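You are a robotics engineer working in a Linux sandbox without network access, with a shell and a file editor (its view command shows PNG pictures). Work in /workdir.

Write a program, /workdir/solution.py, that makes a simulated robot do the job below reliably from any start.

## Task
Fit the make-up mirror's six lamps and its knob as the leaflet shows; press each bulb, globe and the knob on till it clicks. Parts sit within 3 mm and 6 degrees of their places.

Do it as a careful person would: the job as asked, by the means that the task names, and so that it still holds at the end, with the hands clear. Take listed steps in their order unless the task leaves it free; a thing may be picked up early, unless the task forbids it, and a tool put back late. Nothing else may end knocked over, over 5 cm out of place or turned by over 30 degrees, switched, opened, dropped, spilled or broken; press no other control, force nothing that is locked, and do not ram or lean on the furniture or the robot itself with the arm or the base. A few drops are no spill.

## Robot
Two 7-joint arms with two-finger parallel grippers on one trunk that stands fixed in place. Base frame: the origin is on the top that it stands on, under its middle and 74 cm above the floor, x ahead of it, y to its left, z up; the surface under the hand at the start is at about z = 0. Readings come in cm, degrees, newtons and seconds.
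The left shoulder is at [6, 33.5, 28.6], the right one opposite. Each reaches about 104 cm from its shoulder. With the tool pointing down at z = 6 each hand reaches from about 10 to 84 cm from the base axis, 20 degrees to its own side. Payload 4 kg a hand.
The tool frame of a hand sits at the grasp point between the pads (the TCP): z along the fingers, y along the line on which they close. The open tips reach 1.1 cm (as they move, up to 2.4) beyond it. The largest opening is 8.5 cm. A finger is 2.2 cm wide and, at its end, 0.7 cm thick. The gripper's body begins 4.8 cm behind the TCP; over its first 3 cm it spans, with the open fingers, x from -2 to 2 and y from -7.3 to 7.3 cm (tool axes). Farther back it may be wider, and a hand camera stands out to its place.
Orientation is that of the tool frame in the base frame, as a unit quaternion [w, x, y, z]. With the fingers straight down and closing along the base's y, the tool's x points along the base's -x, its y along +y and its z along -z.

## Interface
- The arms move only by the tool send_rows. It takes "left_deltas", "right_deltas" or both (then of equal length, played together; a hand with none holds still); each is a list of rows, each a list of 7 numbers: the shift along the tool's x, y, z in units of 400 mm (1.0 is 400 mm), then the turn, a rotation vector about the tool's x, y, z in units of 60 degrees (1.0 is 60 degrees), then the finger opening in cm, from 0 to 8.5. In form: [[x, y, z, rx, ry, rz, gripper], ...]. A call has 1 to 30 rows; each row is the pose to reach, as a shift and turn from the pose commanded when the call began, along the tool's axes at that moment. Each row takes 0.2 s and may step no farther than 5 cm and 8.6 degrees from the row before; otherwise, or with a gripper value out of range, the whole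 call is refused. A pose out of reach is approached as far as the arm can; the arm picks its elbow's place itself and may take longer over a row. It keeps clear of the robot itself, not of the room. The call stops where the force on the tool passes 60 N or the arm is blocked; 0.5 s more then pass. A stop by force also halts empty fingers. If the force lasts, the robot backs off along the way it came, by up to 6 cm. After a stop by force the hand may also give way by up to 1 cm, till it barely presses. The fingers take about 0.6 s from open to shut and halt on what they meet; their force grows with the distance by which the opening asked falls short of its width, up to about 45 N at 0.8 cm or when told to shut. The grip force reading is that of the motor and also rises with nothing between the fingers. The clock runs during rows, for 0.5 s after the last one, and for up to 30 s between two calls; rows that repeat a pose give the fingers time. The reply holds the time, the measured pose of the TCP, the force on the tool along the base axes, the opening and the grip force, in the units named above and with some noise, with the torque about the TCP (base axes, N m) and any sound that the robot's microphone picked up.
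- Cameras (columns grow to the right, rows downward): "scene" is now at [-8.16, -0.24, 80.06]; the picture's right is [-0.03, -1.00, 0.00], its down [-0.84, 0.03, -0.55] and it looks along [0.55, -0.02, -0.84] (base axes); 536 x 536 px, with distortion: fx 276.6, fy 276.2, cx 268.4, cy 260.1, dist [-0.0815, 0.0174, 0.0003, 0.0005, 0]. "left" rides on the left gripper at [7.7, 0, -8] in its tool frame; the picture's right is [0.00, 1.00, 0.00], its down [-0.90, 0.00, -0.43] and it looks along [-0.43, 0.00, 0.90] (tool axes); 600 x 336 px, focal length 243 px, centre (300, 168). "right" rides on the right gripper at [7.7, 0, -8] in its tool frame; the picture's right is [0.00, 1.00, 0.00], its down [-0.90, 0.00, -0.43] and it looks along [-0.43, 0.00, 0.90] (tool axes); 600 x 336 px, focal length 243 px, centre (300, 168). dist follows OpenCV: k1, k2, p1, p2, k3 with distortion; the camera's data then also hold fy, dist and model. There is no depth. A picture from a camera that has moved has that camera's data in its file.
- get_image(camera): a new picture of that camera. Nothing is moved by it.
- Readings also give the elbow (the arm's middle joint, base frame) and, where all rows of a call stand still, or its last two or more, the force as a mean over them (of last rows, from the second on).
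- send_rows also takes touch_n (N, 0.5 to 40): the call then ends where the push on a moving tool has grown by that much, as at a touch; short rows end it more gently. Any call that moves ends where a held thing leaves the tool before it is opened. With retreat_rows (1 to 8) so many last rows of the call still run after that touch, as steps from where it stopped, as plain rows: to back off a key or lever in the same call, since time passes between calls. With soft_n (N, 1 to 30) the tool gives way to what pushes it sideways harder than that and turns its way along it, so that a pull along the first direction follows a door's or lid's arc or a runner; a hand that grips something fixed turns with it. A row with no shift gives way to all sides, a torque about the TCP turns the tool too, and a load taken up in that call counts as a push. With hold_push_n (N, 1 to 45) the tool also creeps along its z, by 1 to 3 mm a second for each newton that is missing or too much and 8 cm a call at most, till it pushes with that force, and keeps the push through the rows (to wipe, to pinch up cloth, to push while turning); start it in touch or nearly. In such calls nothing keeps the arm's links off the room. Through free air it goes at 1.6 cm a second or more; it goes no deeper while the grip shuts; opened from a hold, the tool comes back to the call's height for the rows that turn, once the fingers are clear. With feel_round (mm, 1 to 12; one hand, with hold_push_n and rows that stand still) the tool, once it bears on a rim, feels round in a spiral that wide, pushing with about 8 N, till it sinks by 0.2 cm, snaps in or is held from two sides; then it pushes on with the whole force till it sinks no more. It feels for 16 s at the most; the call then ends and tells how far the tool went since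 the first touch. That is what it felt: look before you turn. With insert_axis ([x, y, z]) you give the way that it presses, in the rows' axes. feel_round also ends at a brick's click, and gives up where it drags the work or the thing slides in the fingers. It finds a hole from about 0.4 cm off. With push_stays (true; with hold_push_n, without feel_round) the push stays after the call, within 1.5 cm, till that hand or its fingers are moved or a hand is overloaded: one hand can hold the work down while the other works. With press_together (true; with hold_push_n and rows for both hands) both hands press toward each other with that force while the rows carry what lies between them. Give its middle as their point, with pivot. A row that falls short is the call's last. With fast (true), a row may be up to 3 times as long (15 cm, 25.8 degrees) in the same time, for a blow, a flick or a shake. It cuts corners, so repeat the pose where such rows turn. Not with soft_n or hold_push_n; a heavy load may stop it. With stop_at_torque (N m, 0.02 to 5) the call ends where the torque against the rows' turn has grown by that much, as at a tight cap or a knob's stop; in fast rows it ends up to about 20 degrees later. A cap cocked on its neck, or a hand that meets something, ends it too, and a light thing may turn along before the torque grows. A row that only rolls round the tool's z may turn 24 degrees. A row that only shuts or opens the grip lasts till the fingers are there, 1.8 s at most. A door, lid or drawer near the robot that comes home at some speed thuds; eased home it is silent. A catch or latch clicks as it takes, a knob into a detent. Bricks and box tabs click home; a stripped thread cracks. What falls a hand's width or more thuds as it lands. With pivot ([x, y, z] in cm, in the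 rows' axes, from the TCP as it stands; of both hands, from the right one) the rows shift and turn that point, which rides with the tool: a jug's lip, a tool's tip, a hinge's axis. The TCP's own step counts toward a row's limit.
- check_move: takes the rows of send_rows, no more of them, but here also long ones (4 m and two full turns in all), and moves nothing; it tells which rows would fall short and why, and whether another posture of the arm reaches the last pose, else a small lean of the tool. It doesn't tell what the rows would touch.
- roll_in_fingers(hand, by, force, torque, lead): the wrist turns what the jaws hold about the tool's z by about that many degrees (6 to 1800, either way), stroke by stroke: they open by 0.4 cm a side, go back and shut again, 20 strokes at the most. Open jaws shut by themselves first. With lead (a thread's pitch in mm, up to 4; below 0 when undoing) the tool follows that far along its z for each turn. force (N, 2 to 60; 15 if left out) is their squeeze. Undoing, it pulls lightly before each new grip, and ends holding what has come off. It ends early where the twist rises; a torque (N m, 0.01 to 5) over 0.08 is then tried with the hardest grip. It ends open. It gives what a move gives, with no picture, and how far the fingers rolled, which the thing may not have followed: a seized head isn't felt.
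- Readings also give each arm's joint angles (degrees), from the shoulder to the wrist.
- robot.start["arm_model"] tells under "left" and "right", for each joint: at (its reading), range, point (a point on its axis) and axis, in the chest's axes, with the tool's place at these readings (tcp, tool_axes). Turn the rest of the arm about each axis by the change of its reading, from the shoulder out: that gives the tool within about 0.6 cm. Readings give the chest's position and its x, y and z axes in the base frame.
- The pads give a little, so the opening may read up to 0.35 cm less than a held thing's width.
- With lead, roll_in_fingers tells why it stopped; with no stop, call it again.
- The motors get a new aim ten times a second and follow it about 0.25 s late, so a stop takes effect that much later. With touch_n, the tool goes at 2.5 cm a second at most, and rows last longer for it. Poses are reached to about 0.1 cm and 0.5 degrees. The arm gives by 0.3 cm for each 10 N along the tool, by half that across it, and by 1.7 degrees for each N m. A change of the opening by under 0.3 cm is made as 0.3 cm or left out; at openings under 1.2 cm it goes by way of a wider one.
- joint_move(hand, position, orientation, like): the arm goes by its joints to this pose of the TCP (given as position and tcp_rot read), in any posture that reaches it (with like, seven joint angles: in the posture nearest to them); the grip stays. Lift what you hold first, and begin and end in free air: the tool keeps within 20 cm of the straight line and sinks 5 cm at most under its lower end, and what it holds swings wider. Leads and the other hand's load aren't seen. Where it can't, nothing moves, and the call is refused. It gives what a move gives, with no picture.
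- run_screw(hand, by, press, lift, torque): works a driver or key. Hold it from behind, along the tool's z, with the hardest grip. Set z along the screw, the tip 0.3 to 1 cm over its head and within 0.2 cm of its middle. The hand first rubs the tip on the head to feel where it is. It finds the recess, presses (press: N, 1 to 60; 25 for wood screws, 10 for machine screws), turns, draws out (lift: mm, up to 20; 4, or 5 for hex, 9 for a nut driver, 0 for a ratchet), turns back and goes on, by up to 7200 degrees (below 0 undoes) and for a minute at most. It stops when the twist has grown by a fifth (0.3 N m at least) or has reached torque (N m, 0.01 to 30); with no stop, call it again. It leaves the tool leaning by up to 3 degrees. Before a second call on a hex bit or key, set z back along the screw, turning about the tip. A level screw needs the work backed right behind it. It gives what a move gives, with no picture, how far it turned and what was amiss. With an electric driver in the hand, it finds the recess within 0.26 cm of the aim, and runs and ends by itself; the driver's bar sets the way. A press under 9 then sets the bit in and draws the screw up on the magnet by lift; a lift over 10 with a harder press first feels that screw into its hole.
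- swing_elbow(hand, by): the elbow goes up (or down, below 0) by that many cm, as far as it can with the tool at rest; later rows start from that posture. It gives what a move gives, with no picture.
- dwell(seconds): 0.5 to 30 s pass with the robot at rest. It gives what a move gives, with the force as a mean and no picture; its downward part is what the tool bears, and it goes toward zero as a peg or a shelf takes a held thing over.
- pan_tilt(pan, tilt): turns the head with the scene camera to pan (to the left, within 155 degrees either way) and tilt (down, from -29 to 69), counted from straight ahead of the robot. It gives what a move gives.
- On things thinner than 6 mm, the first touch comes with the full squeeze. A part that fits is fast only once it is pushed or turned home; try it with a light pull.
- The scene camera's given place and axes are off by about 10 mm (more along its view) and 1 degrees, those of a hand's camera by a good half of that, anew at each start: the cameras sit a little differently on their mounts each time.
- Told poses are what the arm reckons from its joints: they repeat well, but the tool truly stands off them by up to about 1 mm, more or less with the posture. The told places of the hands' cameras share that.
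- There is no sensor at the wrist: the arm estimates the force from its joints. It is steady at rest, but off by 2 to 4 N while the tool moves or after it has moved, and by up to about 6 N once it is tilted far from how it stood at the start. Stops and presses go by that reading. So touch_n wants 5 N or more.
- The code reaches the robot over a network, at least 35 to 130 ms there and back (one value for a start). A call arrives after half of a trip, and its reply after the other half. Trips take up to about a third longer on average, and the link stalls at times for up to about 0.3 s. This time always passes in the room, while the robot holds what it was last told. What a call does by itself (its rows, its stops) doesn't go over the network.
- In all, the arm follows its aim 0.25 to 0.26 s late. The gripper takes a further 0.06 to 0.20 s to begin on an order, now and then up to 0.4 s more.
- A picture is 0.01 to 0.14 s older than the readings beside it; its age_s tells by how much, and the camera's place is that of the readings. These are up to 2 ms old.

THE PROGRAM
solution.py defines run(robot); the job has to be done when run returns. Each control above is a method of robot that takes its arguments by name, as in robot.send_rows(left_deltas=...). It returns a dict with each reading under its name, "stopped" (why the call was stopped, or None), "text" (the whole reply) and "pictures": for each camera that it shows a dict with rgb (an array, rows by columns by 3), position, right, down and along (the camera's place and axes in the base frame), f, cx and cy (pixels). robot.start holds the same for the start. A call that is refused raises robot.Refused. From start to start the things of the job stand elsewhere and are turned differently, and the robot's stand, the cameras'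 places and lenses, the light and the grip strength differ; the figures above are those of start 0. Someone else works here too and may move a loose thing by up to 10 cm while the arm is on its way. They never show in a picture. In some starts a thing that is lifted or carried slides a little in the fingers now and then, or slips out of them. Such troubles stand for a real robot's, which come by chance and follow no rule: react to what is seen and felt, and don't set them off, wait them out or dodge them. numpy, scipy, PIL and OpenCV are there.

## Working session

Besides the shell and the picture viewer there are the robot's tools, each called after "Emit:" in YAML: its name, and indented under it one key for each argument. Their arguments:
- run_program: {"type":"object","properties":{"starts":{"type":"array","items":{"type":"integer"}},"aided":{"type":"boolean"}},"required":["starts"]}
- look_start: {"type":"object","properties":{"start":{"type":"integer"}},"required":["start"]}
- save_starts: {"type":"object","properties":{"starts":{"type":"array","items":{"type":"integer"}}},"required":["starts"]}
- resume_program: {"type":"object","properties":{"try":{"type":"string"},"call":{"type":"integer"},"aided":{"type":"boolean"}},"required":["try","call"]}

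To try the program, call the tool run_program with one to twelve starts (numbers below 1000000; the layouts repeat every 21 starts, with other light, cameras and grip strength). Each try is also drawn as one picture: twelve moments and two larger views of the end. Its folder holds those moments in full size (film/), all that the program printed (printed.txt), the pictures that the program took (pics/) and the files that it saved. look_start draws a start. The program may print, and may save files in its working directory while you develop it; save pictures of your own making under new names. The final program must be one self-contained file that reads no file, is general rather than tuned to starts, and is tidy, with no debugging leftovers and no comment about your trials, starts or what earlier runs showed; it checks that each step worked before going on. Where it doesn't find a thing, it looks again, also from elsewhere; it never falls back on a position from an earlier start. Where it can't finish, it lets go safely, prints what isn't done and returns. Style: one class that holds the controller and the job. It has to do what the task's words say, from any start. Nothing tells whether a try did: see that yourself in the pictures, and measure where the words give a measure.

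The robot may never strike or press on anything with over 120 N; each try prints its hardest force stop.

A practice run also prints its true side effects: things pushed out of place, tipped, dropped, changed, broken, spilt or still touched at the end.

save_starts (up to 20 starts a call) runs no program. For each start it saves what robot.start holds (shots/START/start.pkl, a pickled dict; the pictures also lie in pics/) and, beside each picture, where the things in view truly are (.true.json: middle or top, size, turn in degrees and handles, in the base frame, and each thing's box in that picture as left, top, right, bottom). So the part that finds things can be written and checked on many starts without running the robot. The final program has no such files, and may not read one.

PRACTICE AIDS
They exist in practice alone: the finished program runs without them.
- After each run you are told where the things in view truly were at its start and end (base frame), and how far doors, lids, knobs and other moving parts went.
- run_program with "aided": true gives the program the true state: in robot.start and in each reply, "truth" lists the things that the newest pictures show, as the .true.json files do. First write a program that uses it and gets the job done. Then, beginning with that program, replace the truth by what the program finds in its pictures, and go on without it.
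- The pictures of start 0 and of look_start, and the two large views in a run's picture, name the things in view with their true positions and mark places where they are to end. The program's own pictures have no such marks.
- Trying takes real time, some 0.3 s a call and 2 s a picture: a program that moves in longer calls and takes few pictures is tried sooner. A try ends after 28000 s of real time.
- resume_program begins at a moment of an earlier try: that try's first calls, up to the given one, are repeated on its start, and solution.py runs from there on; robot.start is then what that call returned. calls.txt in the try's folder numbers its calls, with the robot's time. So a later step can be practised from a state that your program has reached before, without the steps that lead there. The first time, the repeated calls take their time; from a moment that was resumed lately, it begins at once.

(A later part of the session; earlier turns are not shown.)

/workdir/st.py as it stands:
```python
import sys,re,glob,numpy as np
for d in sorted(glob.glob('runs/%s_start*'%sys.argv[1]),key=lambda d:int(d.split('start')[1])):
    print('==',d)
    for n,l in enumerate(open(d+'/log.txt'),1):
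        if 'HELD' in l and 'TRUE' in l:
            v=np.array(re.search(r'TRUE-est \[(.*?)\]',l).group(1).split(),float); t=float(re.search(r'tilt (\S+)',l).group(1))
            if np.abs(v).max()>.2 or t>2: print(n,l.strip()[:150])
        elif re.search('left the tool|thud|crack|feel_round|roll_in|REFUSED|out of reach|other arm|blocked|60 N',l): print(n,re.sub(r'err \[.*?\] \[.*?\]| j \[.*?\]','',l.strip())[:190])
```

Emit:
run_program:
  starts: [22,24,31,2,13,14,15,16,17,18,19,20]
  aided: true

```text
start 22: the program ran to its end; ended at 1215 s after 745 calls; force stops 0; side effects: none; picture: runs/018_start22/film.png
truly, at the start (base frame, cm): lamp collar middle [36.5, -37.5, 1.0], turned 90.0 degrees; lamp collar middle [44.0, -37.5, 1.0], turned 90.0 degrees; lamp collar middle [51.5, -37.5, 1.0], turned 90.0 degrees; lamp collar middle [50.9, 25.2, 1.0], turned -34.0 degrees; lamp collar middle [42.5, 24.6, 1.0], turned 118.0 degrees; lamp collar middle [44.0, 33.1, 1.0], turned -59.0 degrees; plug-in bulb middle [36.5, -31.3, 2.6], turned -180.0 degrees; opal globe middle [36.5, -44.9, 3.2], turned 90.0 degrees; plug-in bulb middle [44.0, -31.3, 2.6], turned 180.0 degrees; opal globe middle [44.0, -44.9, 3.2], turned 90.0 degrees; plug-in bulb middle [51.5, -31.3, 2.6], turned -180.0 degrees; opal globe middle [51.5, -44.9, 3.2], turned 90.0 degrees; plug-in bulb middle [34.3, 22.5, 1.3], turned -149.0 degrees; opal globe middle [58.8, 23.1, 3.2], turned 2.0 degrees; plug-in bulb middle [53.0, 17.2, 1.3], turned -107.0 degrees; opal globe middle [36.1, 41.3, 2.7], turned -74.0 degrees
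truly, at the end (base frame, cm): lamp collar middle [38.0, -19.6, 3.7], turned 134.0 degrees; lamp collar middle [46.9, -19.6, 3.7], turned 119.0 degrees; lamp collar middle [56.0, -19.7, 3.7], turned 105.0 degrees; lamp collar middle [56.0, 7.7, 3.7], turned -65.0 degrees; lamp collar middle [37.9, 7.7, 3.7], turned 87.0 degrees; lamp collar middle [47.0, 7.7, 3.7], turned -90.0 degrees; opal globe middle [37.9, -19.7, 6.9], turned 134.0 degrees; opal globe middle [46.9, -19.7, 6.9], turned 119.0 degrees; opal globe middle [55.9, -19.7, 6.9], turned 121.0 degrees; opal globe middle [56.0, 7.7, 6.9], turned -11.0 degrees; opal globe middle [38.0, 7.7, 6.9], turned -135.0 degrees; opal globe middle [47.0, 7.7, 6.9], turned 88.0 degrees; dimmer knob middle [58.6, -6.1, 4.1], turned 10.0 degrees; teal tray middle [46.9, -38.5, 0.8], turned 90.0 degrees; purple tray middle [47.0, 26.5, 0.8], turned 90.0 degrees
trying again: the fingers did not get down beside the bulb
trying again: the fingers did not close properly on the bulb
trying again: the bulb has shifted in the fingers and is taken anew
all six lamps and the knob are fitted
t 1215.0 calls 745 clicks 13

start 24: the program ran to its end; ended at 948 s after 582 calls; force stops 0; side effects: none; picture: runs/018_start24/film.png
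truly, at the start (base frame, cm): lamp collar middle [36.5, -37.5, 1.0], turned 90.0 degrees; lamp collar middle [44.0, -37.5, 1.0], turned 90.0 degrees; lamp collar middle [51.5, -37.5, 1.0], turned 90.0 degrees; lamp collar middle [46.1, 23.3, 1.0], turned -67.0 degrees; lamp collar middle [39.5, 41.3, 0.5], turned -126.0 degrees; lamp collar middle [57.6, 25.7, 1.0], turned 20.0 degrees; plug-in bulb middle [36.5, -31.3, 2.6], turned -180.0 degrees; opal globe middle [36.5, -44.9, 3.2], turned 90.0 degrees; plug-in bulb middle [44.0, -31.3, 2.6], turned 180.0 degrees; opal globe middle [44.0, -44.9, 3.2], turned 90.0 degrees; plug-in bulb middle [51.5, -31.3, 2.6], turned -180.0 degrees; opal globe middle [51.5, -44.9, 3.2], turned 90.0 degrees; plug-in bulb middle [20.8, 21.7, 0.8], turned 11.0 degrees; opal globe middle [36.5, 32.9, 3.2], turned 90.0 degrees; plug-in bulb middle [59.1, 19.1, 1.3], turned 109.0 degrees; opal globe middle [44.0, 32.9, 3.2], turned 90.0 degrees
truly, at the end (base frame, cm): lamp collar middle [38.0, -19.7, 3.7], turned 135.0 degrees; lamp collar middle [47.0, -19.6, 3.7], turned 120.0 degrees; lamp collar middle [56.0, -19.7, 3.7], turned 120.0 degrees; lamp collar middle [47.0, 7.6, 3.7], turned -97.0 degrees; lamp collar middle [38.1, 7.7, 3.7], turned 174.0 degrees; lamp collar middle [56.0, 7.7, 3.7], turned 5.0 degrees; opal globe middle [38.0, -19.7, 6.9], turned 134.0 degrees; opal globe middle [47.0, -19.7, 6.9], turned 135.0 degrees; opal globe middle [56.0, -19.7, 6.9], turned 135.0 degrees; opal globe middle [38.0, 7.7, 6.9], turned 60.0 degrees; opal globe middle [47.0, 7.7, 6.9], turned 76.0 degrees; opal globe middle [56.0, 7.7, 6.9], turned -97.0 degrees; dimmer knob middle [58.6, -6.0, 4.1], turned 40.0 degrees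; teal tray middle [46.9, -38.5, 0.8], turned 90.0 degrees; purple tray middle [46.9, 26.5, 0.8], turned 90.0 degrees
all six lamps and the knob are fitted
t 948.3 calls 582 clicks 13

start 31: the program ran to its end; ended at 932 s after 594 calls; force stops 0; side effects: none; picture: runs/018_start31/film.png
truly, at the start (base frame, cm): lamp collar middle [37.2, -37.5, 1.0], turned 91.0 degrees; lamp collar middle [44.7, -37.4, 1.0], turned 91.0 degrees; lamp collar middle [52.2, -37.3, 1.0], turned 91.0 degrees; lamp collar middle [36.5, 25.5, 1.0], turned 90.0 degrees; lamp collar middle [44.0, 25.5, 1.0], turned 90.0 degrees; lamp collar middle [50.2, 25.5, 1.0], turned 12.0 degrees; plug-in bulb middle [37.1, -31.3, 2.6], turned -179.0 degrees; opal globe middle [37.3, -44.9, 3.2], turned 91.0 degrees; plug-in bulb middle [44.6, -31.2, 2.6], turned -179.0 degrees; opal globe middle [44.8, -44.8, 3.2], turned 91.0 degrees; plug-in bulb middle [52.1, -31.1, 2.6], turned -179.0 degrees; opal globe middle [52.3, -44.7, 3.2], turned 91.0 degrees; plug-in bulb middle [30.4, 23.5, 0.8], turned 146.0 degrees; opal globe middle [43.9, 41.1, 2.7], turned -120.0 degrees; plug-in bulb middle [33.8, 34.5, 1.3], turned 158.0 degrees; opal globe middle [44.0, 32.9, 3.2], turned 90.0 degrees
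truly, at the end (base frame, cm): lamp collar middle [37.9, -19.9, 3.7], turned 122.0 degrees; lamp collar middle [47.0, -19.6, 3.7], turned 107.0 degrees; lamp collar middle [55.9, -19.5, 3.7], turned 107.0 degrees; lamp collar middle [37.6, 7.5, 3.7], turned 46.0 degrees; lamp collar middle [46.7, 7.7, 3.7], turned 61.0 degrees; lamp collar middle [55.6, 7.8, 3.7], turned -18.0 degrees; opal globe middle [37.9, -19.8, 6.9], turned 137.0 degrees; opal globe middle [46.9, -19.7, 6.9], turned 137.0 degrees; opal globe middle [55.9, -19.6, 6.9], turned 137.0 degrees; opal globe middle [37.6, 7.6, 6.9], turned -165.0 degrees; opal globe middle [46.6, 7.7, 6.9], turned 60.0 degrees; opal globe middle [55.6, 7.8, 6.9], turned -46.0 degrees; dimmer knob middle [58.4, -5.9, 4.1], turned -160.0 degrees; teal tray middle [47.6, -38.4, 0.8], turned 91.0 degrees; purple tray middle [47.0, 26.5, 0.8], turned 90.0 degrees
all six lamps and the knob are fitted
t 932.2 calls 594 clicks 13

start 2: the program ran to its end; ended at 828 s after 557 calls; force stops 0; side effects: none; picture: runs/018_start2/film.png
truly, at the start (base frame, cm): lamp collar middle [36.5, -37.5, 1.0], turned 90.0 degrees; lamp collar middle [44.0, -37.5, 1.0], turned 90.0 degrees; lamp collar middle [51.5, -37.5, 1.0], turned 90.0 degrees; lamp collar middle [36.5, 25.5, 1.0], turned 90.0 degrees; lamp collar middle [44.0, 25.5, 1.0], turned 90.0 degrees; lamp collar middle [51.5, 25.5, 1.0], turned 90.0 degrees; plug-in bulb middle [36.5, -31.3, 2.6], turned 180.0 degrees; opal globe middle [36.5, -44.9, 3.2], turned 90.0 degrees; plug-in bulb middle [44.0, -31.3, 2.6], turned 180.0 degrees; opal globe middle [44.0, -44.9, 3.2], turned 90.0 degrees; plug-in bulb middle [51.5, -31.3,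 2.6], turned 180.0 degrees; opal globe middle [51.5, -44.9, 3.2], turned 90.0 degrees; plug-in bulb middle [36.5, 19.3, 2.6], turned 180.0 degrees; opal globe middle [39.7, 34.6, 3.2], turned 74.0 degrees; plug-in bulb middle [55.1, 20.5, 1.3], turned 10.0 degrees; opal globe middle [53.8, 41.3, 2.7], turned -89.0 degrees
truly, at the end (base frame, cm): lamp collar middle [38.0, -19.7, 3.7], turned 135.0 degrees; lamp collar middle [47.0, -19.7, 3.7], turned 120.0 degrees; lamp collar middle [56.0, -19.7, 3.7], turned 104.0 degrees; lamp collar middle [38.0, 7.6, 3.7], turned 75.0 degrees; lamp collar middle [47.0, 7.6, 3.7], turned 60.0 degrees; lamp collar middle [56.0, 7.6, 3.7], turned 75.0 degrees; opal globe middle [38.0, -19.7, 6.9], turned 135.0 degrees; opal globe middle [47.0, -19.7, 6.9], turned 134.0 degrees; opal globe middle [56.0, -19.7, 6.9], turned 134.0 degrees; opal globe middle [38.0, 7.7, 6.9], turned 29.0 degrees; opal globe middle [56.0, 7.7, 6.9], turned -120.0 degrees; opal globe middle [47.0, 7.7, 6.9], turned 60.0 degrees; dimmer knob middle [58.6, -6.0, 4.1], turned -176.0 degrees; teal tray middle [46.9, -38.5, 0.8], turned 90.0 degrees; purple tray middle [47.0, 26.5, 0.8], turned 90.0 degrees
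trying again: the fingers did not close properly on the bulb
all six lamps and the knob are fitted
t 827.9 calls 557 clicks 13

start 13: the program ran to its end; ended at 1019 s after 645 calls; force stops 0; side effects: none; picture: runs/018_start13/film.png
truly, at the start (base frame, cm): lamp collar middle [36.5, -27.5, 1.0], turned 90.0 degrees; lamp collar middle [44.0, -27.5, 1.0], turned 90.0 degrees; lamp collar middle [51.5, -27.5, 1.0], turned 90.0 degrees; lamp collar middle [36.5, 35.5, 1.0], turned 90.0 degrees; lamp collar middle [44.0, 35.5, 1.0], turned 90.0 degrees; lamp collar middle [53.1, 33.5, 1.0], turned 99.0 degrees; plug-in bulb middle [36.5, -21.3, 2.6], turned 180.0 degrees; opal globe middle [36.5, -34.9, 3.2], turned 90.0 degrees; plug-in bulb middle [44.0, -21.3, 2.6], turned 180.0 degrees; opal globe middle [44.0, -34.9, 3.2], turned 90.0 degrees; plug-in bulb middle [51.5, -21.3, 2.6], turned 180.0 degrees; opal globe middle [51.5, -34.9, 3.2], turned 90.0 degrees; plug-in bulb middle [26.6, 34.1, 0.8], turned 154.0 degrees; opal globe middle [36.5, 42.9, 3.2], turned 90.0 degrees; plug-in bulb middle [58.3, 31.2, 1.3], turned 120.0 degrees; opal globe middle [58.2, 43.6, 3.2], turned -11.0 degrees
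truly, at the end (base frame, cm): lamp collar middle [38.0, -9.7, 3.7], turned 121.0 degrees; lamp collar middle [47.0, -9.7, 3.7], turned 120.0 degrees; lamp collar middle [56.0, -9.6, 3.7], turned 105.0 degrees; lamp collar middle [38.1, 17.7, 3.7], turned 60.0 degrees; lamp collar middle [47.1, 17.6, 3.7], turned 60.0 degrees; lamp collar middle [56.1, 17.7, 3.7], turned 85.0 degrees; opal globe middle [38.0, -9.7, 6.9], turned 137.0 degrees; opal globe middle [47.0, -9.7, 6.9], turned 135.0 degrees; opal globe middle [56.0, -9.7, 6.9], turned 135.0 degrees; opal globe middle [38.0, 17.7, 6.9], turned 45.0 degrees; opal globe middle [56.0, 17.7, 6.9], turned -25.0 degrees; opal globe middle [47.0, 17.7, 6.9], turned 26.0 degrees; dimmer knob middle [58.6, 4.0, 4.1], turned 49.0 degrees; purple tray middle [47.0, 36.5, 0.8], turned 90.0 degrees; teal tray middle [46.9, -28.5, 0.8], turned 90.0 degrees
all six lamps and the knob are fitted
t 1019.2 calls 645 clicks 13

start 14: the program ran to its end; ended at 1317 s after 834 calls; force stops 0; side effects: none; picture: runs/018_start14/film.png
truly, at the start (base frame, cm): lamp collar middle [36.5, -37.5, 1.0], turned 90.0 degrees; lamp collar middle [44.0, -37.5, 1.0], turned 90.0 degrees; lamp collar middle [51.5, -37.5, 1.0], turned 90.0 degrees; lamp collar middle [36.5, 25.5, 1.0], turned 90.0 degrees; lamp collar middle [49.4, 40.9, 0.5], turned 100.0 degrees; lamp collar middle [46.5, 23.0, 1.0], turned -165.0 degrees; plug-in bulb middle [36.5, -31.3, 2.6], turned -180.0 degrees; opal globe middle [36.5, -44.9, 3.2], turned 90.0 degrees; plug-in bulb middle [44.0, -31.3, 2.6], turned 180.0 degrees; opal globe middle [44.0, -44.9, 3.2], turned 90.0 degrees; plug-in bulb middle [51.5, -31.3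, 2.6], turned -180.0 degrees; opal globe middle [51.5, -44.9, 3.2], turned 90.0 degrees; plug-in bulb middle [26.7, 26.9, 0.8], turned -30.0 degrees; opal globe middle [40.0, 40.7, 2.7], turned 16.0 degrees; plug-in bulb middle [34.3, 34.7, 1.3], turned 3.0 degrees; opal globe middle [44.0, 32.9, 3.2], turned 90.0 degrees
truly, at the end (base frame, cm): lamp collar middle [38.0, -19.7, 3.7], turned 106.0 degrees; lamp collar middle [46.9, -19.7, 3.7], turned 120.0 degrees; lamp collar middle [56.1, -19.7, 3.7], turned 119.0 degrees; lamp collar middle [37.9, 7.6, 3.7], turned 75.0 degrees; lamp collar middle [56.0, 7.6, 3.7], turned 55.0 degrees; lamp collar middle [47.1, 7.6, 3.7], turned 165.0 degrees; opal globe middle [38.0, -19.7, 6.9], turned 150.0 degrees; opal globe middle [47.0, -19.7, 6.9], turned 135.0 degrees; opal globe middle [56.0, -19.7, 6.9], turned 136.0 degrees; opal globe middle [38.0, 7.7, 6.9], turned -30.0 degrees; opal globe middle [47.0, 7.7, 6.9], turned 75.0 degrees; opal globe middle [56.0, 7.7, 6.9], turned 137.0 degrees; dimmer knob middle [58.6, -6.0, 4.1], turned -28.0 degrees; teal tray middle [46.9, -38.5, 0.8], turned 90.0 degrees; purple tray middle [47.0, 26.5, 0.8], turned 90.0 degrees
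trying again: the collar has moved
trying again: the collar is not where it was
trying again: the bulb would not go in
trying again: the fingers did not close properly on the bulb
trying again: the globe is not where it was
all six lamps and the knob are fitted
t 1317.2 calls 834 clicks 13

start 15: the program ran to its end; ended at 920 s after 569 calls; force stops 0; side effects: none; picture: runs/018_start15/film.png
truly, at the start (base frame, cm): lamp collar middle [38.6, -27.8, 1.0], turned 88.0 degrees; lamp collar middle [46.1, -28.0, 1.0], turned 88.0 degrees; lamp collar middle [53.6, -28.2, 1.0], turned 88.0 degrees; lamp collar middle [35.2, 50.2, 0.5], turned 131.0 degrees; lamp collar middle [49.5, 33.3, 1.0], turned 98.0 degrees; lamp collar middle [57.8, 43.1, 1.0], turned 88.0 degrees; plug-in bulb middle [38.7, -21.6, 2.6], turned 178.0 degrees; opal globe middle [38.4, -35.2, 3.2], turned 88.0 degrees; plug-in bulb middle [46.2, -21.8, 2.6], turned 178.0 degrees; opal globe middle [45.9, -35.4, 3.2], turned 88.0 degrees; plug-in bulb middle [53.7, -22.0, 2.6], turned 178.0 degrees; opal globe middle [53.4, -35.6, 3.2], turned 88.0 degrees; plug-in bulb middle [33.4, 34.6, 1.3], turned 172.0 degrees; opal globe middle [36.5, 42.9, 3.2], turned 90.0 degrees; plug-in bulb middle [48.4, 27.8, 1.3], turned -111.0 degrees; opal globe middle [44.0, 42.9, 3.2], turned 90.0 degrees
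truly, at the end (base frame, cm): lamp collar middle [37.9, -9.7, 3.7], turned 119.0 degrees; lamp collar middle [46.9, -9.7, 3.7], turned 118.0 degrees; lamp collar middle [56.0, -9.6, 3.7], turned 103.0 degrees; lamp collar middle [38.1, 17.7, 3.7], turned 71.0 degrees; lamp collar middle [47.0, 17.6, 3.7], turned 83.0 degrees; lamp collar middle [56.0, 17.6, 3.7], turned 58.0 degrees; opal globe middle [38.0, -9.7, 6.9], turned 133.0 degrees; opal globe middle [47.0, -9.7, 6.9], turned 131.0 degrees; opal globe middle [56.0, -9.7, 6.9], turned 133.0 degrees; opal globe middle [38.0, 17.7, 6.9], turned 45.0 degrees; opal globe middle [47.0, 17.7, 6.9], turned 60.0 degrees; opal globe middle [56.0, 17.7, 6.9], turned -90.0 degrees; dimmer knob middle [58.6, 4.0, 4.1], turned 35.0 degrees; purple tray middle [47.0, 36.5, 0.8], turned 90.0 degrees; teal tray middle [49.0, -29.1, 0.8], turned 88.0 degrees
all six lamps and the knob are fitted
t 920.0 calls 569 clicks 13

start 16: the program ran to its end; ended at 961 s after 585 calls; force stops 0; side effects: none; picture: runs/018_start16/film.png
truly, at the start (base frame, cm): lamp collar middle [36.4, -27.7, 1.0], turned 88.0 degrees; lamp collar middle [43.9, -27.9, 1.0], turned 88.0 degrees; lamp collar middle [51.4, -28.2, 1.0], turned 88.0 degrees; lamp collar middle [36.5, 35.5, 1.0], turned 90.0 degrees; lamp collar middle [48.5, 51.0, 0.5], turned -51.0 degrees; lamp collar middle [57.8, 38.5, 1.0], turned -101.0 degrees; plug-in bulb middle [36.6, -21.5, 2.6], turned 178.0 degrees; opal globe middle [36.2, -35.1, 3.2], turned 88.0 degrees; plug-in bulb middle [44.1, -21.7, 2.6], turned 178.0 degrees; opal globe middle [43.7, -35.3, 3.2], turned 88.0 degrees; plug-in bulb middle [51.6, -22.0, 2.6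], turned 178.0 degrees; opal globe middle [51.1, -35.6, 3.2], turned 88.0 degrees; plug-in bulb middle [36.5, 29.3, 2.6], turned 180.0 degrees; opal globe middle [36.5, 42.9, 3.2], turned 90.0 degrees; plug-in bulb middle [41.7, 27.7, 1.3], turned -119.0 degrees; opal globe middle [36.6, 51.3, 2.7], turned 14.0 degrees
truly, at the end (base frame, cm): lamp collar middle [37.9, -9.7, 3.7], turned 119.0 degrees; lamp collar middle [47.0, -9.7, 3.7], turned 119.0 degrees; lamp collar middle [56.0, -9.6, 3.7], turned 104.0 degrees; lamp collar middle [38.0, 17.7, 3.7], turned 45.0 degrees; lamp collar middle [46.9, 17.7, 3.7], turned -111.0 degrees; lamp collar middle [56.0, 17.7, 3.7], turned -132.0 degrees; opal globe middle [38.0, -9.7, 6.9], turned 134.0 degrees; opal globe middle [47.0, -9.7, 6.9], turned 133.0 degrees; opal globe middle [56.0, -9.7, 6.9], turned 134.0 degrees; opal globe middle [37.9, 17.7, 6.9], turned 45.0 degrees; opal globe middle [46.9, 17.7, 6.9], turned -32.0 degrees; opal globe middle [55.9, 17.7, 6.9], turned 75.0 degrees; dimmer knob middle [58.6, 4.0, 4.1], turned -145.0 degrees; purple tray middle [47.0, 36.5, 0.8], turned 90.0 degrees; teal tray middle [46.8, -29.0, 0.8], turned 88.0 degrees
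all six lamps and the knob are fitted
t 961.2 calls 585 clicks 13

start 17: the program ran to its end; ended at 932 s after 581 calls; force stops 0; side effects: none; picture: runs/018_start17/film.png
truly, at the start (base frame, cm): lamp collar middle [35.7, -38.2, 1.0], turned 89.0 degrees; lamp collar middle [43.2, -38.3, 1.0], turned 89.0 degrees; lamp collar middle [50.7, -38.3, 1.0], turned 89.0 degrees; lamp collar middle [55.0, 41.3, 0.5], turned 114.0 degrees; lamp collar middle [44.0, 25.5, 1.0], turned 90.0 degrees; lamp collar middle [50.1, 23.0, 1.0], turned 175.0 degrees; plug-in bulb middle [35.8, -32.0, 2.6], turned 179.0 degrees; opal globe middle [35.6, -45.6, 3.2], turned 89.0 degrees; plug-in bulb middle [43.3, -32.1, 2.6], turned 179.0 degrees; opal globe middle [43.1, -45.7, 3.2], turned 89.0 degrees; plug-in bulb middle [50.8, -32.1, 2.6], turned 179.0 degrees; opal globe middle [50.6, -45.7, 3.2], turned 89.0 degrees; plug-in bulb middle [25.8, 24.3, 0.8], turned 144.0 degrees; opal globe middle [46.8, 40.9, 2.7], turned -164.0 degrees; plug-in bulb middle [60.6, 18.6, 1.3], turned -171.0 degrees; opal globe middle [36.5, 25.7, 3.2], turned -36.0 degrees
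truly, at the end (base frame, cm): lamp collar middle [37.9, -19.6, 3.7], turned 149.0 degrees; lamp collar middle [46.8, -19.6, 3.7], turned 113.0 degrees; lamp collar middle [55.9, -19.7, 3.7], turned 119.0 degrees; lamp collar middle [56.0, 7.6, 3.7], turned 68.0 degrees; lamp collar middle [37.9, 7.7, 3.7], turned 74.0 degrees; lamp collar middle [47.0, 7.6, 3.7], turned 143.0 degrees; opal globe middle [37.9, -19.7, 6.9], turned 133.0 degrees; opal globe middle [46.9, -19.7, 6.9], turned 148.0 degrees; opal globe middle [55.9, -19.7, 6.9], turned 134.0 degrees; opal globe middle [47.0, 7.7, 6.9], turned 151.0 degrees; opal globe middle [38.0, 7.7, 6.9], turned -52.0 degrees; opal globe middle [56.0, 7.7, 6.9], turned 74.0 degrees; dimmer knob middle [58.5, -6.1, 4.1], turned 27.0 degrees; teal tray middle [46.2, -39.3, 0.8], turned 89.0 degrees; purple tray middle [47.0, 26.5, 0.8], turned 90.0 degrees
all six lamps and the knob are fitted
t 931.8 calls 581 clicks 13

start 18: the program ran to its end; ended at 888 s after 573 calls; force stops 0; side effects: none; picture: runs/018_start18/film.png
truly, at the start (base frame, cm): lamp collar middle [38.4, -37.8, 1.0], turned 90.0 degrees; lamp collar middle [45.9, -37.7, 1.0], turned 90.0 degrees; lamp collar middle [53.4, -37.7, 1.0], turned 90.0 degrees; lamp collar middle [41.8, 25.5, 1.0], turned -179.0 degrees; lamp collar middle [37.2, 40.9, 0.5], turned -79.0 degrees; lamp collar middle [51.3, 28.2, 1.0], turned -7.0 degrees; plug-in bulb middle [38.4, -31.6, 2.6], turned -180.0 degrees; opal globe middle [38.5, -45.2, 3.2], turned 90.0 degrees; plug-in bulb middle [45.9, -31.5, 2.6], turned -180.0 degrees; opal globe middle [46.0, -45.1, 3.2], turned 90.0 degrees; plug-in bulb middle [53.4, -31.5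, 2.6], turned -180.0 degrees; opal globe middle [53.5, -45.1, 3.2], turned 90.0 degrees; plug-in bulb middle [29.2, 22.8, 0.8], turned 32.0 degrees; opal globe middle [36.5, 32.9, 3.2], turned 90.0 degrees; plug-in bulb middle [47.7, 18.8, 1.3], turned 74.0 degrees; opal globe middle [44.0, 32.9, 3.2], turned 90.0 degrees
truly, at the end (base frame, cm): lamp collar middle [38.1, -19.7, 3.7], turned 150.0 degrees; lamp collar middle [47.0, -19.6, 3.7], turned 120.0 degrees; lamp collar middle [56.0, -19.6, 3.7], turned 120.0 degrees; lamp collar middle [47.1, 7.7, 3.7], turned 151.0 degrees; lamp collar middle [38.0, 7.7, 3.7], turned -139.0 degrees; lamp collar middle [56.0, 7.6, 3.7], turned -38.0 degrees; opal globe middle [38.0, -19.7, 6.9], turned 150.0 degrees; opal globe middle [47.0, -19.7, 6.9], turned 135.0 degrees; opal globe middle [56.0, -19.7, 6.9], turned 120.0 degrees; opal globe middle [38.0, 7.7, 6.9], turned 63.0 degrees; opal globe middle [47.0, 7.7, 6.9], turned 60.0 degrees; opal globe middle [56.0, 7.7, 6.9], turned -27.0 degrees; dimmer knob middle [58.6, -6.0, 4.1], turned 153.0 degrees; teal tray middle [48.9, -38.7, 0.8], turned 90.0 degrees; purple tray middle [47.0, 26.5, 0.8], turned 90.0 degrees
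all six lamps and the knob are fitted
t 888.0 calls 573 clicks 13

start 19: the program ran to its end; ended at 947 s after 603 calls; force stops 0; side effects: none; picture: runs/018_start19/film.png
truly, at the start (base frame, cm): lamp collar middle [36.5, -37.5, 1.0], turned 90.0 degrees; lamp collar middle [44.0, -37.5, 1.0], turned 90.0 degrees; lamp collar middle [51.5, -37.5, 1.0], turned 90.0 degrees; lamp collar middle [36.5, 25.5, 1.0], turned 90.0 degrees; lamp collar middle [44.0, 25.5, 1.0], turned 90.0 degrees; lamp collar middle [55.8, 41.2, 0.5], turned 168.0 degrees; plug-in bulb middle [36.5, -31.3, 2.6], turned -180.0 degrees; opal globe middle [36.5, -44.9, 3.2], turned 90.0 degrees; plug-in bulb middle [44.0, -31.3, 2.6], turned 180.0 degrees; opal globe middle [44.0, -44.9, 3.2], turned 90.0 degrees; plug-in bulb middle [51.5, -31.3, 2.6], turned -180.0 degrees; opal globe middle [51.5, -44.9, 3.2], turned 90.0 degrees; plug-in bulb middle [23.5, 27.9, 0.8], turned 51.0 degrees; opal globe middle [36.5, 32.9, 3.2], turned 90.0 degrees; plug-in bulb middle [42.0, 22.0, 1.3], turned 118.0 degrees; opal globe middle [44.0, 32.9, 3.2], turned 90.0 degrees
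truly, at the end (base frame, cm): lamp collar middle [38.0, -19.7, 3.7], turned 134.0 degrees; lamp collar middle [46.9, -19.7, 3.7], turned 119.0 degrees; lamp collar middle [56.0, -19.6, 3.7], turned 119.0 degrees; lamp collar middle [38.0, 7.7, 3.7], turned 74.0 degrees; lamp collar middle [47.0, 7.6, 3.7], turned 59.0 degrees; lamp collar middle [56.0, 7.7, 3.7], turned 120.0 degrees; opal globe middle [38.0, -19.7, 6.9], turned 135.0 degrees; opal globe middle [47.0, -19.7, 6.9], turned 135.0 degrees; opal globe middle [56.0, -19.7, 6.9], turned 134.0 degrees; opal globe middle [38.0, 7.7, 6.9], turned 39.0 degrees; opal globe middle [47.0, 7.7, 6.9], turned 58.0 degrees; opal globe middle [56.0, 7.7, 6.9], turned 82.0 degrees; dimmer knob middle [58.6, -6.0, 4.1], turned -153.0 degrees; teal tray middle [46.9, -38.5, 0.8], turned 90.0 degrees; purple tray middle [47.0, 26.5, 0.8], turned 90.0 degrees
all six lamps and the knob are fitted
t 946.6 calls 603 clicks 13

start 20: the program ran to its end; ended at 1111 s after 706 calls; force stops 0; side effects: none; picture: runs/018_start20/film.png
truly, at the start (base frame, cm): lamp collar middle [36.5, -32.5, 1.0], turned 90.0 degrees; lamp collar middle [44.0, -32.5, 1.0], turned 90.0 degrees; lamp collar middle [51.5, -32.5, 1.0], turned 90.0 degrees; lamp collar middle [43.7, 38.0, 1.0], turned -145.0 degrees; lamp collar middle [49.2, 27.2, 1.0], turned -73.0 degrees; lamp collar middle [57.8, 45.0, 0.5], turned 116.0 degrees; plug-in bulb middle [36.5, -26.3, 2.6], turned -180.0 degrees; opal globe middle [36.5, -39.9, 3.2], turned 90.0 degrees; plug-in bulb middle [44.0, -26.3, 2.6], turned 180.0 degrees; opal globe middle [44.0, -39.9, 3.2], turned 90.0 degrees; plug-in bulb middle [51.5, -26.3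, 2.6], turned -180.0 degrees; opal globe middle [51.5, -39.9, 3.2], turned 90.0 degrees; plug-in bulb middle [28.2, 28.7, 0.8], turned -165.0 degrees; opal globe middle [34.8, 45.5, 2.7], turned -85.0 degrees; plug-in bulb middle [55.8, 24.1, 1.3], turned -135.0 degrees; opal globe middle [49.9, 45.9, 2.7], turned 165.0 degrees
truly, at the end (base frame, cm): lamp collar middle [38.0, -14.7, 3.7], turned 120.0 degrees; lamp collar middle [47.0, -14.6, 3.7], turned 120.0 degrees; lamp collar middle [55.9, -14.6, 3.7], turned 104.0 degrees; lamp collar middle [37.9, 12.6, 3.7], turned -175.0 degrees; lamp collar middle [47.0, 12.6, 3.7], turned -89.0 degrees; lamp collar middle [56.0, 12.7, 3.7], turned 86.0 degrees; opal globe middle [38.0, -14.7, 6.9], turned 134.0 degrees; opal globe middle [47.0, -14.7, 6.9], turned 135.0 degrees; opal globe middle [56.0, -14.7, 6.9], turned 120.0 degrees; opal globe middle [38.0, 12.7, 6.9], turned -145.0 degrees; opal globe middle [47.0, 12.7, 6.9], turned 120.0 degrees; opal globe middle [56.0, 12.7, 6.9], turned 75.0 degrees; dimmer knob middle [58.6, -1.0, 4.1], turned -78.0 degrees; teal tray middle [46.9, -33.5, 0.8], turned 90.0 degrees; purple tray middle [47.0, 31.5, 0.8], turned 90.0 degrees
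trying again: the fingers did not get down beside the bulb
trying again: the fingers did not close properly on the bulb
all six lamps and the knob are fitted
t 1110.8 calls 706 clicks 13
```

```bash
cd /workdir && cp src/core.py src/core_v2.py && ls runs | grep 018 | tr '\n' ' ' && python3 st.py 018 | cut -c1-170
```

```text
018_start13 018_start14 018_start15 018_start16 018_start17 018_start18 018_start19 018_start2 018_start20 018_start22 018_start24 018_start31 == runs/018_start2
608 #360 pic 78 right HELD bulb tool x [ 1.   -0.01 -0.  ] TRUE-est [-5.03 -0.01 -5.2 ] tilt 0 yaw -90.0
788 #464 pic 94 left HELD globe tool x [-0.5  -0.86 -0.  ] TRUE-est [ -9.33  23.51 -10.48] tilt 0 yaw 74.0
795 #468 693.9  l [47.06  7.71  8.56] n3  F [ 0 -1  3] w 4.83 {'hold_push_n': 10, 'feel_round': 4} the left tool went since the first touch: [-0.04, -0.02, -0.74] | stopp
929 #545 811.4  l [58.54 -6.    6.01] n3  F [0 0 2] w 2.58 {'hold_push_n': 10, 'feel_round': 4} the left tool went since the first touch: [-0.06, 0.02, 0.02] | stopped in
== runs/018_start13
21 #17 37.4 swing_elbow r [ 43.99 -47.94  24.  ]  F [ 1 -1  0] w 8.53 {'hand': 'right', 'by': 25} right hand out of reach, approached as far as the arm can: row 1
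49 #38 72.8 swing_elbow r [ 44.05 -48.07  24.01]  F [0 0 0] w 8.53 {'hand': 'right', 'by': 25} right hand out of reach, approached as far as the arm can: row 1
653 #407 653.2 swing_elbow l [44.03 47.96 24.01]  F [0 1 2] w 2.83 {'hand': 'left', 'by': 25} left hand out of reach, approached as far as the arm can: row 1
703 #443 712.6 swing_elbow l [44.06 48.04 24.02]  F [0 2 1] w 1.81 {'hand': 'left', 'by': 25} left hand out of reach, approached as far as the arm can: row 1
709 #445 pic 81 right HELD bulb tool x [1.   0.01 0.  ] TRUE-est [12.77  0.1  -5.25] tilt 0 yaw 90.0
980 #602 pic 105 left HELD globe tool x [ 0.51 -0.86 -0.  ] TRUE-est [-6.92 -3.39 -6.81] tilt 0 yaw 45.0
1031 #631 1000.2  l [58.59  4.01  5.97] n3  F [0 2 0] w 2.56 {'hold_push_n': 10, 'feel_round': 4} the left tool went since the first touch: [-0.13, 0.01, -0.93] | stopped
== runs/018_start14
703 #448 pic 92 right HELD bulb tool x [1.   0.01 0.  ] TRUE-est [-5.12 -0.03 -5.22] tilt 0 yaw 90.0
1214 #765 pic 154 left HELD globe tool x [ 0.5  -0.86  0.01] TRUE-est [-7.   -3.47 -6.84] tilt 0 yaw 75.0
1312 #822 1299.9  l [58.58 -5.93  5.97] n3  F [-1  0  0] w 2.6 {'hold_push_n': 10, 'feel_round': 4} the left tool went since the first touch: [-0.03, 0.03, -0.84] | stopp
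== runs/018_start15
464 #272 pic 59 right HELD bulb tool x [1. 0. 0.] TRUE-est [12.98  0.01 -5.34] tilt 0 yaw -91.0
611 #369 613.1 swing_elbow l [44.04 47.98 23.95]  F [ 1 -2  2] w 1.78 {'hand': 'left', 'by': 25} left hand out of reach, approached as far as the arm can: row 1
803 #478 783.4  l [47.   17.68  8.52] n3  F [ 0 -1  3] w 4.69 {'hold_push_n': 10, 'feel_round': 4} the left tool went since the first touch: [-0.02, -0.1, -0.71] | stoppe
886 #526 pic 98 left HELD globe tool x [ 0.5  -0.86  0.  ] TRUE-est [-6.9  -3.56 -6.9 ] tilt 0 yaw 60.0
== runs/018_start16
5 #4 13.5 swing_elbow r [ 43.94 -47.95  24.11]  F [ 0 -1 -1] w 8.52 {'hand': 'right', 'by': 25} right hand out of reach, approached as far as the arm can: row 1
22 #18 38.1 swing_elbow r [ 44.1  -47.91  23.93]  F [ 0 -2  0] w 8.52 {'hand': 'right', 'by': 25} right hand out of reach, approached as far as the arm can: row 1
50 #39 74.8 swing_elbow r [ 44.   -47.92  24.05]  F [0 0 1] w 8.52 {'hand': 'right', 'by': 25} right hand out of reach, approached as far as the arm can: row 1
180 #112 190.3 swing_elbow l [43.99 47.96 24.  ]  F [ 0  2 -1] w 3.08 {'hand': 'left', 'by': 25} left hand out of reach, approached as far as the arm can: row 1
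513 #302 pic 63 right HELD bulb tool x [1. 0. 0.] TRUE-est [13.    0.09 -5.16] tilt 0 yaw -90.0
562 #334 527.2 swing_elbow l [44.   48.07 23.99]  F [ 2  1 -2] w 2.84 {'hand': 'left', 'by': 25} left hand out of reach, approached as far as the arm can: row 1
626 #382 621.1 swing_elbow l [43.97 48.   23.95]  F [ 0 -2 -2] w 1.8 {'hand': 'left', 'by': 25} left hand out of reach, approached as far as the arm can: row 1
728 #439 720.8  r [46.89 -9.62  8.55] n3  F [ 8 -8  9] w 4.72 {'hold_push_n': 10, 'feel_round': 4} the right tool went since the first touch: [-0.06, 0.15, -0.01]
813 #489 pic 100 left HELD globe tool x [ 0. -1.  0.] TRUE-est [-19.48  21.12 -10.61] tilt 0 yaw 90.0
820 #493 804.9  l [56.02 17.74  8.52] n3  F [ 2 -2  0] w 4.68 {'hold_push_n': 10, 'feel_round': 4} the left tool went since the first touch: [0.02, -0.07, -0.73] | stoppe
867 #521 846.1  l [38.01 17.81  8.57] n3  F [0 0 0] w 4.68 {'hold_push_n': 10, 'feel_round': 4} the left tool went since the first touch: [-0.01, -0.01, -0.68] | stopped 
911 #546 900.5  l [46.92 17.6   8.47] n3  F [ 4 -1  5] w 4.84 {'hold_push_n': 10, 'feel_round': 4} the left tool went since the first touch: [-0.05, -0.17, -0.04]
== runs/018_start17
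3 #2 5.6 swing_elbow l [43.97 47.99 24.  ]  F [1 1 1] w 8.5 {'hand': 'left', 'by': 25} left hand out of reach, approached as far as the arm can: row 1
21 #17 31.7 swing_elbow r [ 44.04 -48.02  24.  ]  F [ 1 -1  0] w 8.5 {'hand': 'right', 'by': 25} right hand out of reach, approached as far as the arm can: row 1
49 #38 66.7 swing_elbow r [ 44.02 -47.91  23.94]  F [0 0 0] w 8.5 {'hand': 'right', 'by': 25} right hand out of reach, approached as far as the arm can: row 1
280 #164 pic 43 right HELD collar tool x [-0.25  0.97 -0.01] TRUE-est [-0.04  0.06  1.02] tilt 0 yaw 149.0
431 #251 382.0 swing_elbow r [ 43.98 -48.02  24.05]  F [1 0 2] w 0.0 {'hand': 'right', 'by': 25} right hand out of reach, approached as far as the arm can: row 1
580 #350 561.6 swing_elbow l [44.05 47.93 23.96]  F [1 0 1] w 5.28 {'hand': 'left', 'by': 25} left hand out of reach, approached as far as the arm can: row 1
622 #379 614.3 swing_elbow l [43.97 47.97 23.99]  F [1 0 0] w 1.78 {'hand': 'left', 'by': 25} left hand out of reach, approached as far as the arm can: row 1
628 #381 pic 74 right HELD bulb tool x [ 1.   -0.02 -0.  ] TRUE-est [-5.19  0.09 -5.29] tilt 0 yaw 89.0
680 #411 665.5  r [ 47.07 -19.73   8.54] n3  F [-1 -1  0] w 4.69 {'hold_push_n': 10, 'feel_round': 4} the right tool went since the first touch: [0.04, 0.15, -0.72] | sto
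725 #437 702.7  r [ 56.12 -19.8    8.51] n3  F [0 1 2] w 4.83 {'hold_push_n': 10, 'feel_round': 4} the right tool went since the first touch: [-0.01, 0.09, -0.74] | stopp
771 #464 758.5  r [ 37.95 -19.74   8.54] n3  F [-1  1  8] w 4.69 {'hold_push_n': 10, 'feel_round': 4} the right tool went since the first touch: [-0.17, 0.05, -0.01]
810 #487 pic 90 left HELD globe tool x [-0.27 -0.96 -0.  ] TRUE-est [-20.74  14.34 -10.51] tilt 0 yaw -36.0
952 #569 914.6  l [58.58 -6.06  6.29] n3  F [-1  0  3] w 2.55 {'hold_push_n': 10, 'feel_round': 4} the left tool went since the first touch: [-0.04, 0.08, -0.87] | stoppe
== runs/018_start18
3 #2 5.4 swing_elbow l [43.99 47.97 24.03]  F [0 0 1] w 8.51 {'hand': 'left', 'by': 25} left hand out of reach, approached as far as the arm can: row 1
21 #17 31.2 swing_elbow r [ 44.08 -47.99  23.96]  F [1 0 0] w 8.51 {'hand': 'right', 'by': 25} right hand out of reach, approached as far as the arm can: row 1
49 #38 64.4 swing_elbow r [ 43.97 -48.    23.97]  F [1 1 0] w 8.51 {'hand': 'right', 'by': 25} right hand out of reach, approached as far as the arm can: row 1
430 #251 380.0 swing_elbow r [ 43.99 -48.01  24.08]  F [1 1 1] w 0.0 {'hand': 'right', 'by': 25} right hand out of reach, approached as far as the arm can: row 1
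523 #311 pic 63 right HELD bulb tool x [ 1.   -0.01 -0.  ] TRUE-est [-14.02   0.09  -5.23] tilt 0 yaw 90.0
807 #482 755.7  l [47.15  7.72  8.53] n3  F [1 2 0] w 4.68 {'hold_push_n': 10, 'feel_round': 4} the left tool went since the first touch: [-0.14, -0.05, -0.82] | stopped 
853 #509 795.3  l [38.09  7.81  8.62] n3  F [0 0 5] w 4.84 {'hold_push_n': 10, 'feel_round': 4} the left tool went since the first touch: [-0.14, -0.02, -0.77] | stopped 
890 #530 pic 98 left HELD globe tool x [-0. -1.  0.] TRUE-est [-9.08 -3.9  -6.89] tilt 0 yaw 60.0
== runs/018_start19
4 #3 8.6 swing_elbow r [ 44.03 -47.97  24.  ]  F [-1  1  0] w 8.52 {'hand': 'right', 'by': 25} right hand out of reach, approached as far as the arm can: row 1
121 #77 pic 27 left HELD collar tool x [-0.71 -0.7   0.  ] TRUE-est [ 0.04  0.   -0.31] tilt 0 yaw 120.0
469 #276 pic 59 right HELD bulb tool x [ 1.   -0.01  0.  ] TRUE-est [-10.32  14.32 -10.26] tilt 91 yaw 118.0
552 #337 pic 63 right HELD bulb tool x [ 1. -0. -0.] TRUE-est [0.1  0.06 0.37] tilt 3 yaw 90.0
601 #369 576.8 swing_elbow l [43.94 48.01 24.04]  F [0 0 0] w 2.84 {'hand': 'left', 'by': 25} left hand out of reach, approached as far as the arm can: row 1
919 #556 pic 98 left HELD globe tool x [-0.87 -0.49  0.  ] TRUE-est [-12.49  -1.84  -6.89] tilt 0 yaw 58.0
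926 #560 883.1  l [55.81  7.68  8.48] n3  F [13  1  7] w 4.8 {'hold_push_n': 10, 'feel_round': 4} the left tool went since the first touch: [-0.29, -0.05, -0.05]
974 #589 927.3  l [58.5  -6.02  5.99] n3  F [4 2 3] w 2.56 {'hold_push_n': 10, 'feel_round': 4} the left tool went since the first touch: [0.02, 0.09, -0.91] | stopped in
== runs/018_start20
3 #2 4.7 swing_elbow l [44.04 48.01 24.  ]  F [-1  0  0] w 8.5 {'hand': 'left', 'by': 25} left hand out of reach, approached as far as the arm can: row 1
689 #416 654.2 swing_elbow l [43.98 47.97 23.95]  F [-2 -1 -1] w 2.81 {'hand': 'left', 'by': 25} left hand out of reach, approached as far as the arm can: row 1
739 #450 700.3 swing_elbow l [43.87 48.01 23.99]  F [-1 -1  0] w 1.87 {'hand': 'left', 'by': 25} left hand out of reach, approached as far as the arm can: row 1
814 #503 pic 109 right HELD bulb tool x [ 1.   -0.01 -0.  ] TRUE-est [-5.17 -0.05 -5.43] tilt 0 yaw 90.0
995 #608 pic 125 left HELD globe tool x [-0.5  -0.86 -0.  ] TRUE-est [ -2.07 -30.76  -6.84] tilt 0 yaw 120.0
1002 #612 942.8  l [56.01 12.74  8.5 ] n3  F [-3  0  1] w 4.68 {'hold_push_n': 10, 'feel_round': 4} the left tool went since the first touch: [-0.01, -0.04, -0.69] | stop
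1047 #638 995.2  l [38.07 12.86  8.45] n3  F [-5 -1 10] w 4.8 {'hold_push_n': 10, 'feel_round': 4} the left tool went since the first touch: [0.02, 0.08, -0.07]
1093 #665 1037.9  l [46.95 12.75  8.51] n3  F [-1  1  0] w 4.68 {'hold_push_n': 10, 'feel_round': 4} the left tool went since the first touch: [-0.17, -0.19, -0.86] | sto
1140 #693 1092.9  l [58.58 -0.98  5.89] n3  F [ 2 -1  9] w 2.61 {'hold_push_n': 10, 'feel_round': 4} the left tool went since the first touch: [0.01, 0.01, 0.0]
== runs/018_start22
85 #59 pic 24 left HELD collar tool x [-0.51 -0.86  0.  ] TRUE-est [-0.24 -0.25  0.04] tilt 1 yaw -65.0
708 #431 692.7 swing_elbow l [43.92 48.03 24.01]  F [ 0 -2  0] w 1.87 {'hand': 'left', 'by': 25} left hand out of reach, approached as far as the arm can: row 1
791 #491 pic 113 right HELD bulb tool x [ 1.   -0.01  0.01] TRUE-est [13.05 -0.3  -5.16] tilt 0 yaw 90.0
867 #538 pic 125 left HELD bulb tool x [ 1.   -0.01  0.  ] TRUE-est [13.08 -0.22 -5.21] tilt 0 yaw 90.0
957 #590 pic 133 left HELD globe tool x [ 0.7  -0.72 -0.  ] TRUE-est [11.88 -2.95 -6.81] tilt 0 yaw -11.0
1008 #619 998.1  l [37.99  7.63  8.58] n3  F [ 7 10  8] w 4.72 {'hold_push_n': 10, 'feel_round': 4} the left tool went since the first touch: [-0.06, -0.21, 0.02]
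1056 #648 1041.5  r [ 56.01 -19.77   8.6 ] n3  F [0 0 2] w 4.82 {'hold_push_n': 10, 'feel_round': 4} the right tool went since the first touch: [-0.08, 0.02, -0.63] | sto
1101 #674 1079.0  r [ 46.97 -19.74   8.51] n3  F [0 1 0] w 4.68 {'hold_push_n': 10, 'feel_round': 4} the right tool went since the first touch: [-0.02, 0.03, -0.71] | sto
1147 #701 1131.9  r [ 37.94 -19.77   8.51] n3  F [2 0 7] w 4.82 {'hold_push_n': 10, 'feel_round': 4} the right tool went since the first touch: [-0.09, 0.06, -0.03]
1194 #729 1193.3  l [58.18 -6.29  6.1 ] n3  F [-4 -1 13] w 2.59 {'hold_push_n': 10, 'feel_round': 4} the left tool went since the first touch: [0.01, -0.04, -0.01]
== runs/018_start24
530 #318 pic 63 left HELD bulb tool x [ 1.  0. -0.] TRUE-est [-4.97 -0.11 -5.22] tilt 0 yaw 89.0
767 #461 763.3  r [ 37.96 -19.87   8.56] n3  F [ 5 11  6] w 4.69 {'hold_push_n': 10, 'feel_round': 4} the right tool went since the first touch: [-0.02, -0.04, 0.01]
861 #517 846.7  l [37.98  7.81  8.56] n3  F [0 1 2] w 4.85 {'hold_push_n': 10, 'feel_round': 4} the left tool went since the first touch: [0.0, -0.22, -0.88] | stopped in
899 #539 pic 98 left HELD globe tool x [ 0.5  -0.87  0.01] TRUE-est [-6.96 -3.59 -6.96] tilt 0 yaw 76.0
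== runs/018_start31
4 #3 8.2 swing_elbow r [ 44.   -48.01  24.  ]  F [-1  0  3] w 8.52 {'hand': 'right', 'by': 25} right hand out of reach, approached as far as the arm can: row 1
555 #329 pic 70 right HELD bulb tool x [ 1. -0. -0.] TRUE-est [-13.99  -0.06  -5.19] tilt 0 yaw 90.0
832 #496 pic 97 left HELD globe tool x [-0.5  -0.87  0.01] TRUE-est [-14.08  21.68 -10.53] tilt 0 yaw 90.0
839 #500 791.7  l [55.59  7.72  8.47] n3  F [ 0  4 11] w 4.68 {'hold_push_n': 10, 'feel_round': 4} the left tool went since the first touch: [-0.47, 0.0, -0.01]
887 #529 831.5  l [46.71  7.7   8.53] n3  F [ 1  3 -2] w 4.84 {'hold_push_n': 10, 'feel_round': 4} the left tool went since the first touch: [0.0, -0.07, -0.7] | stopped 
976 #580 912.9  l [58.4  -5.95  5.92] n3  F [-1  0  0] w 2.56 {'hold_push_n': 10, 'feel_round': 4} the left tool went since the first touch: [-0.15, 0.15, -1.03] | stoppe
```

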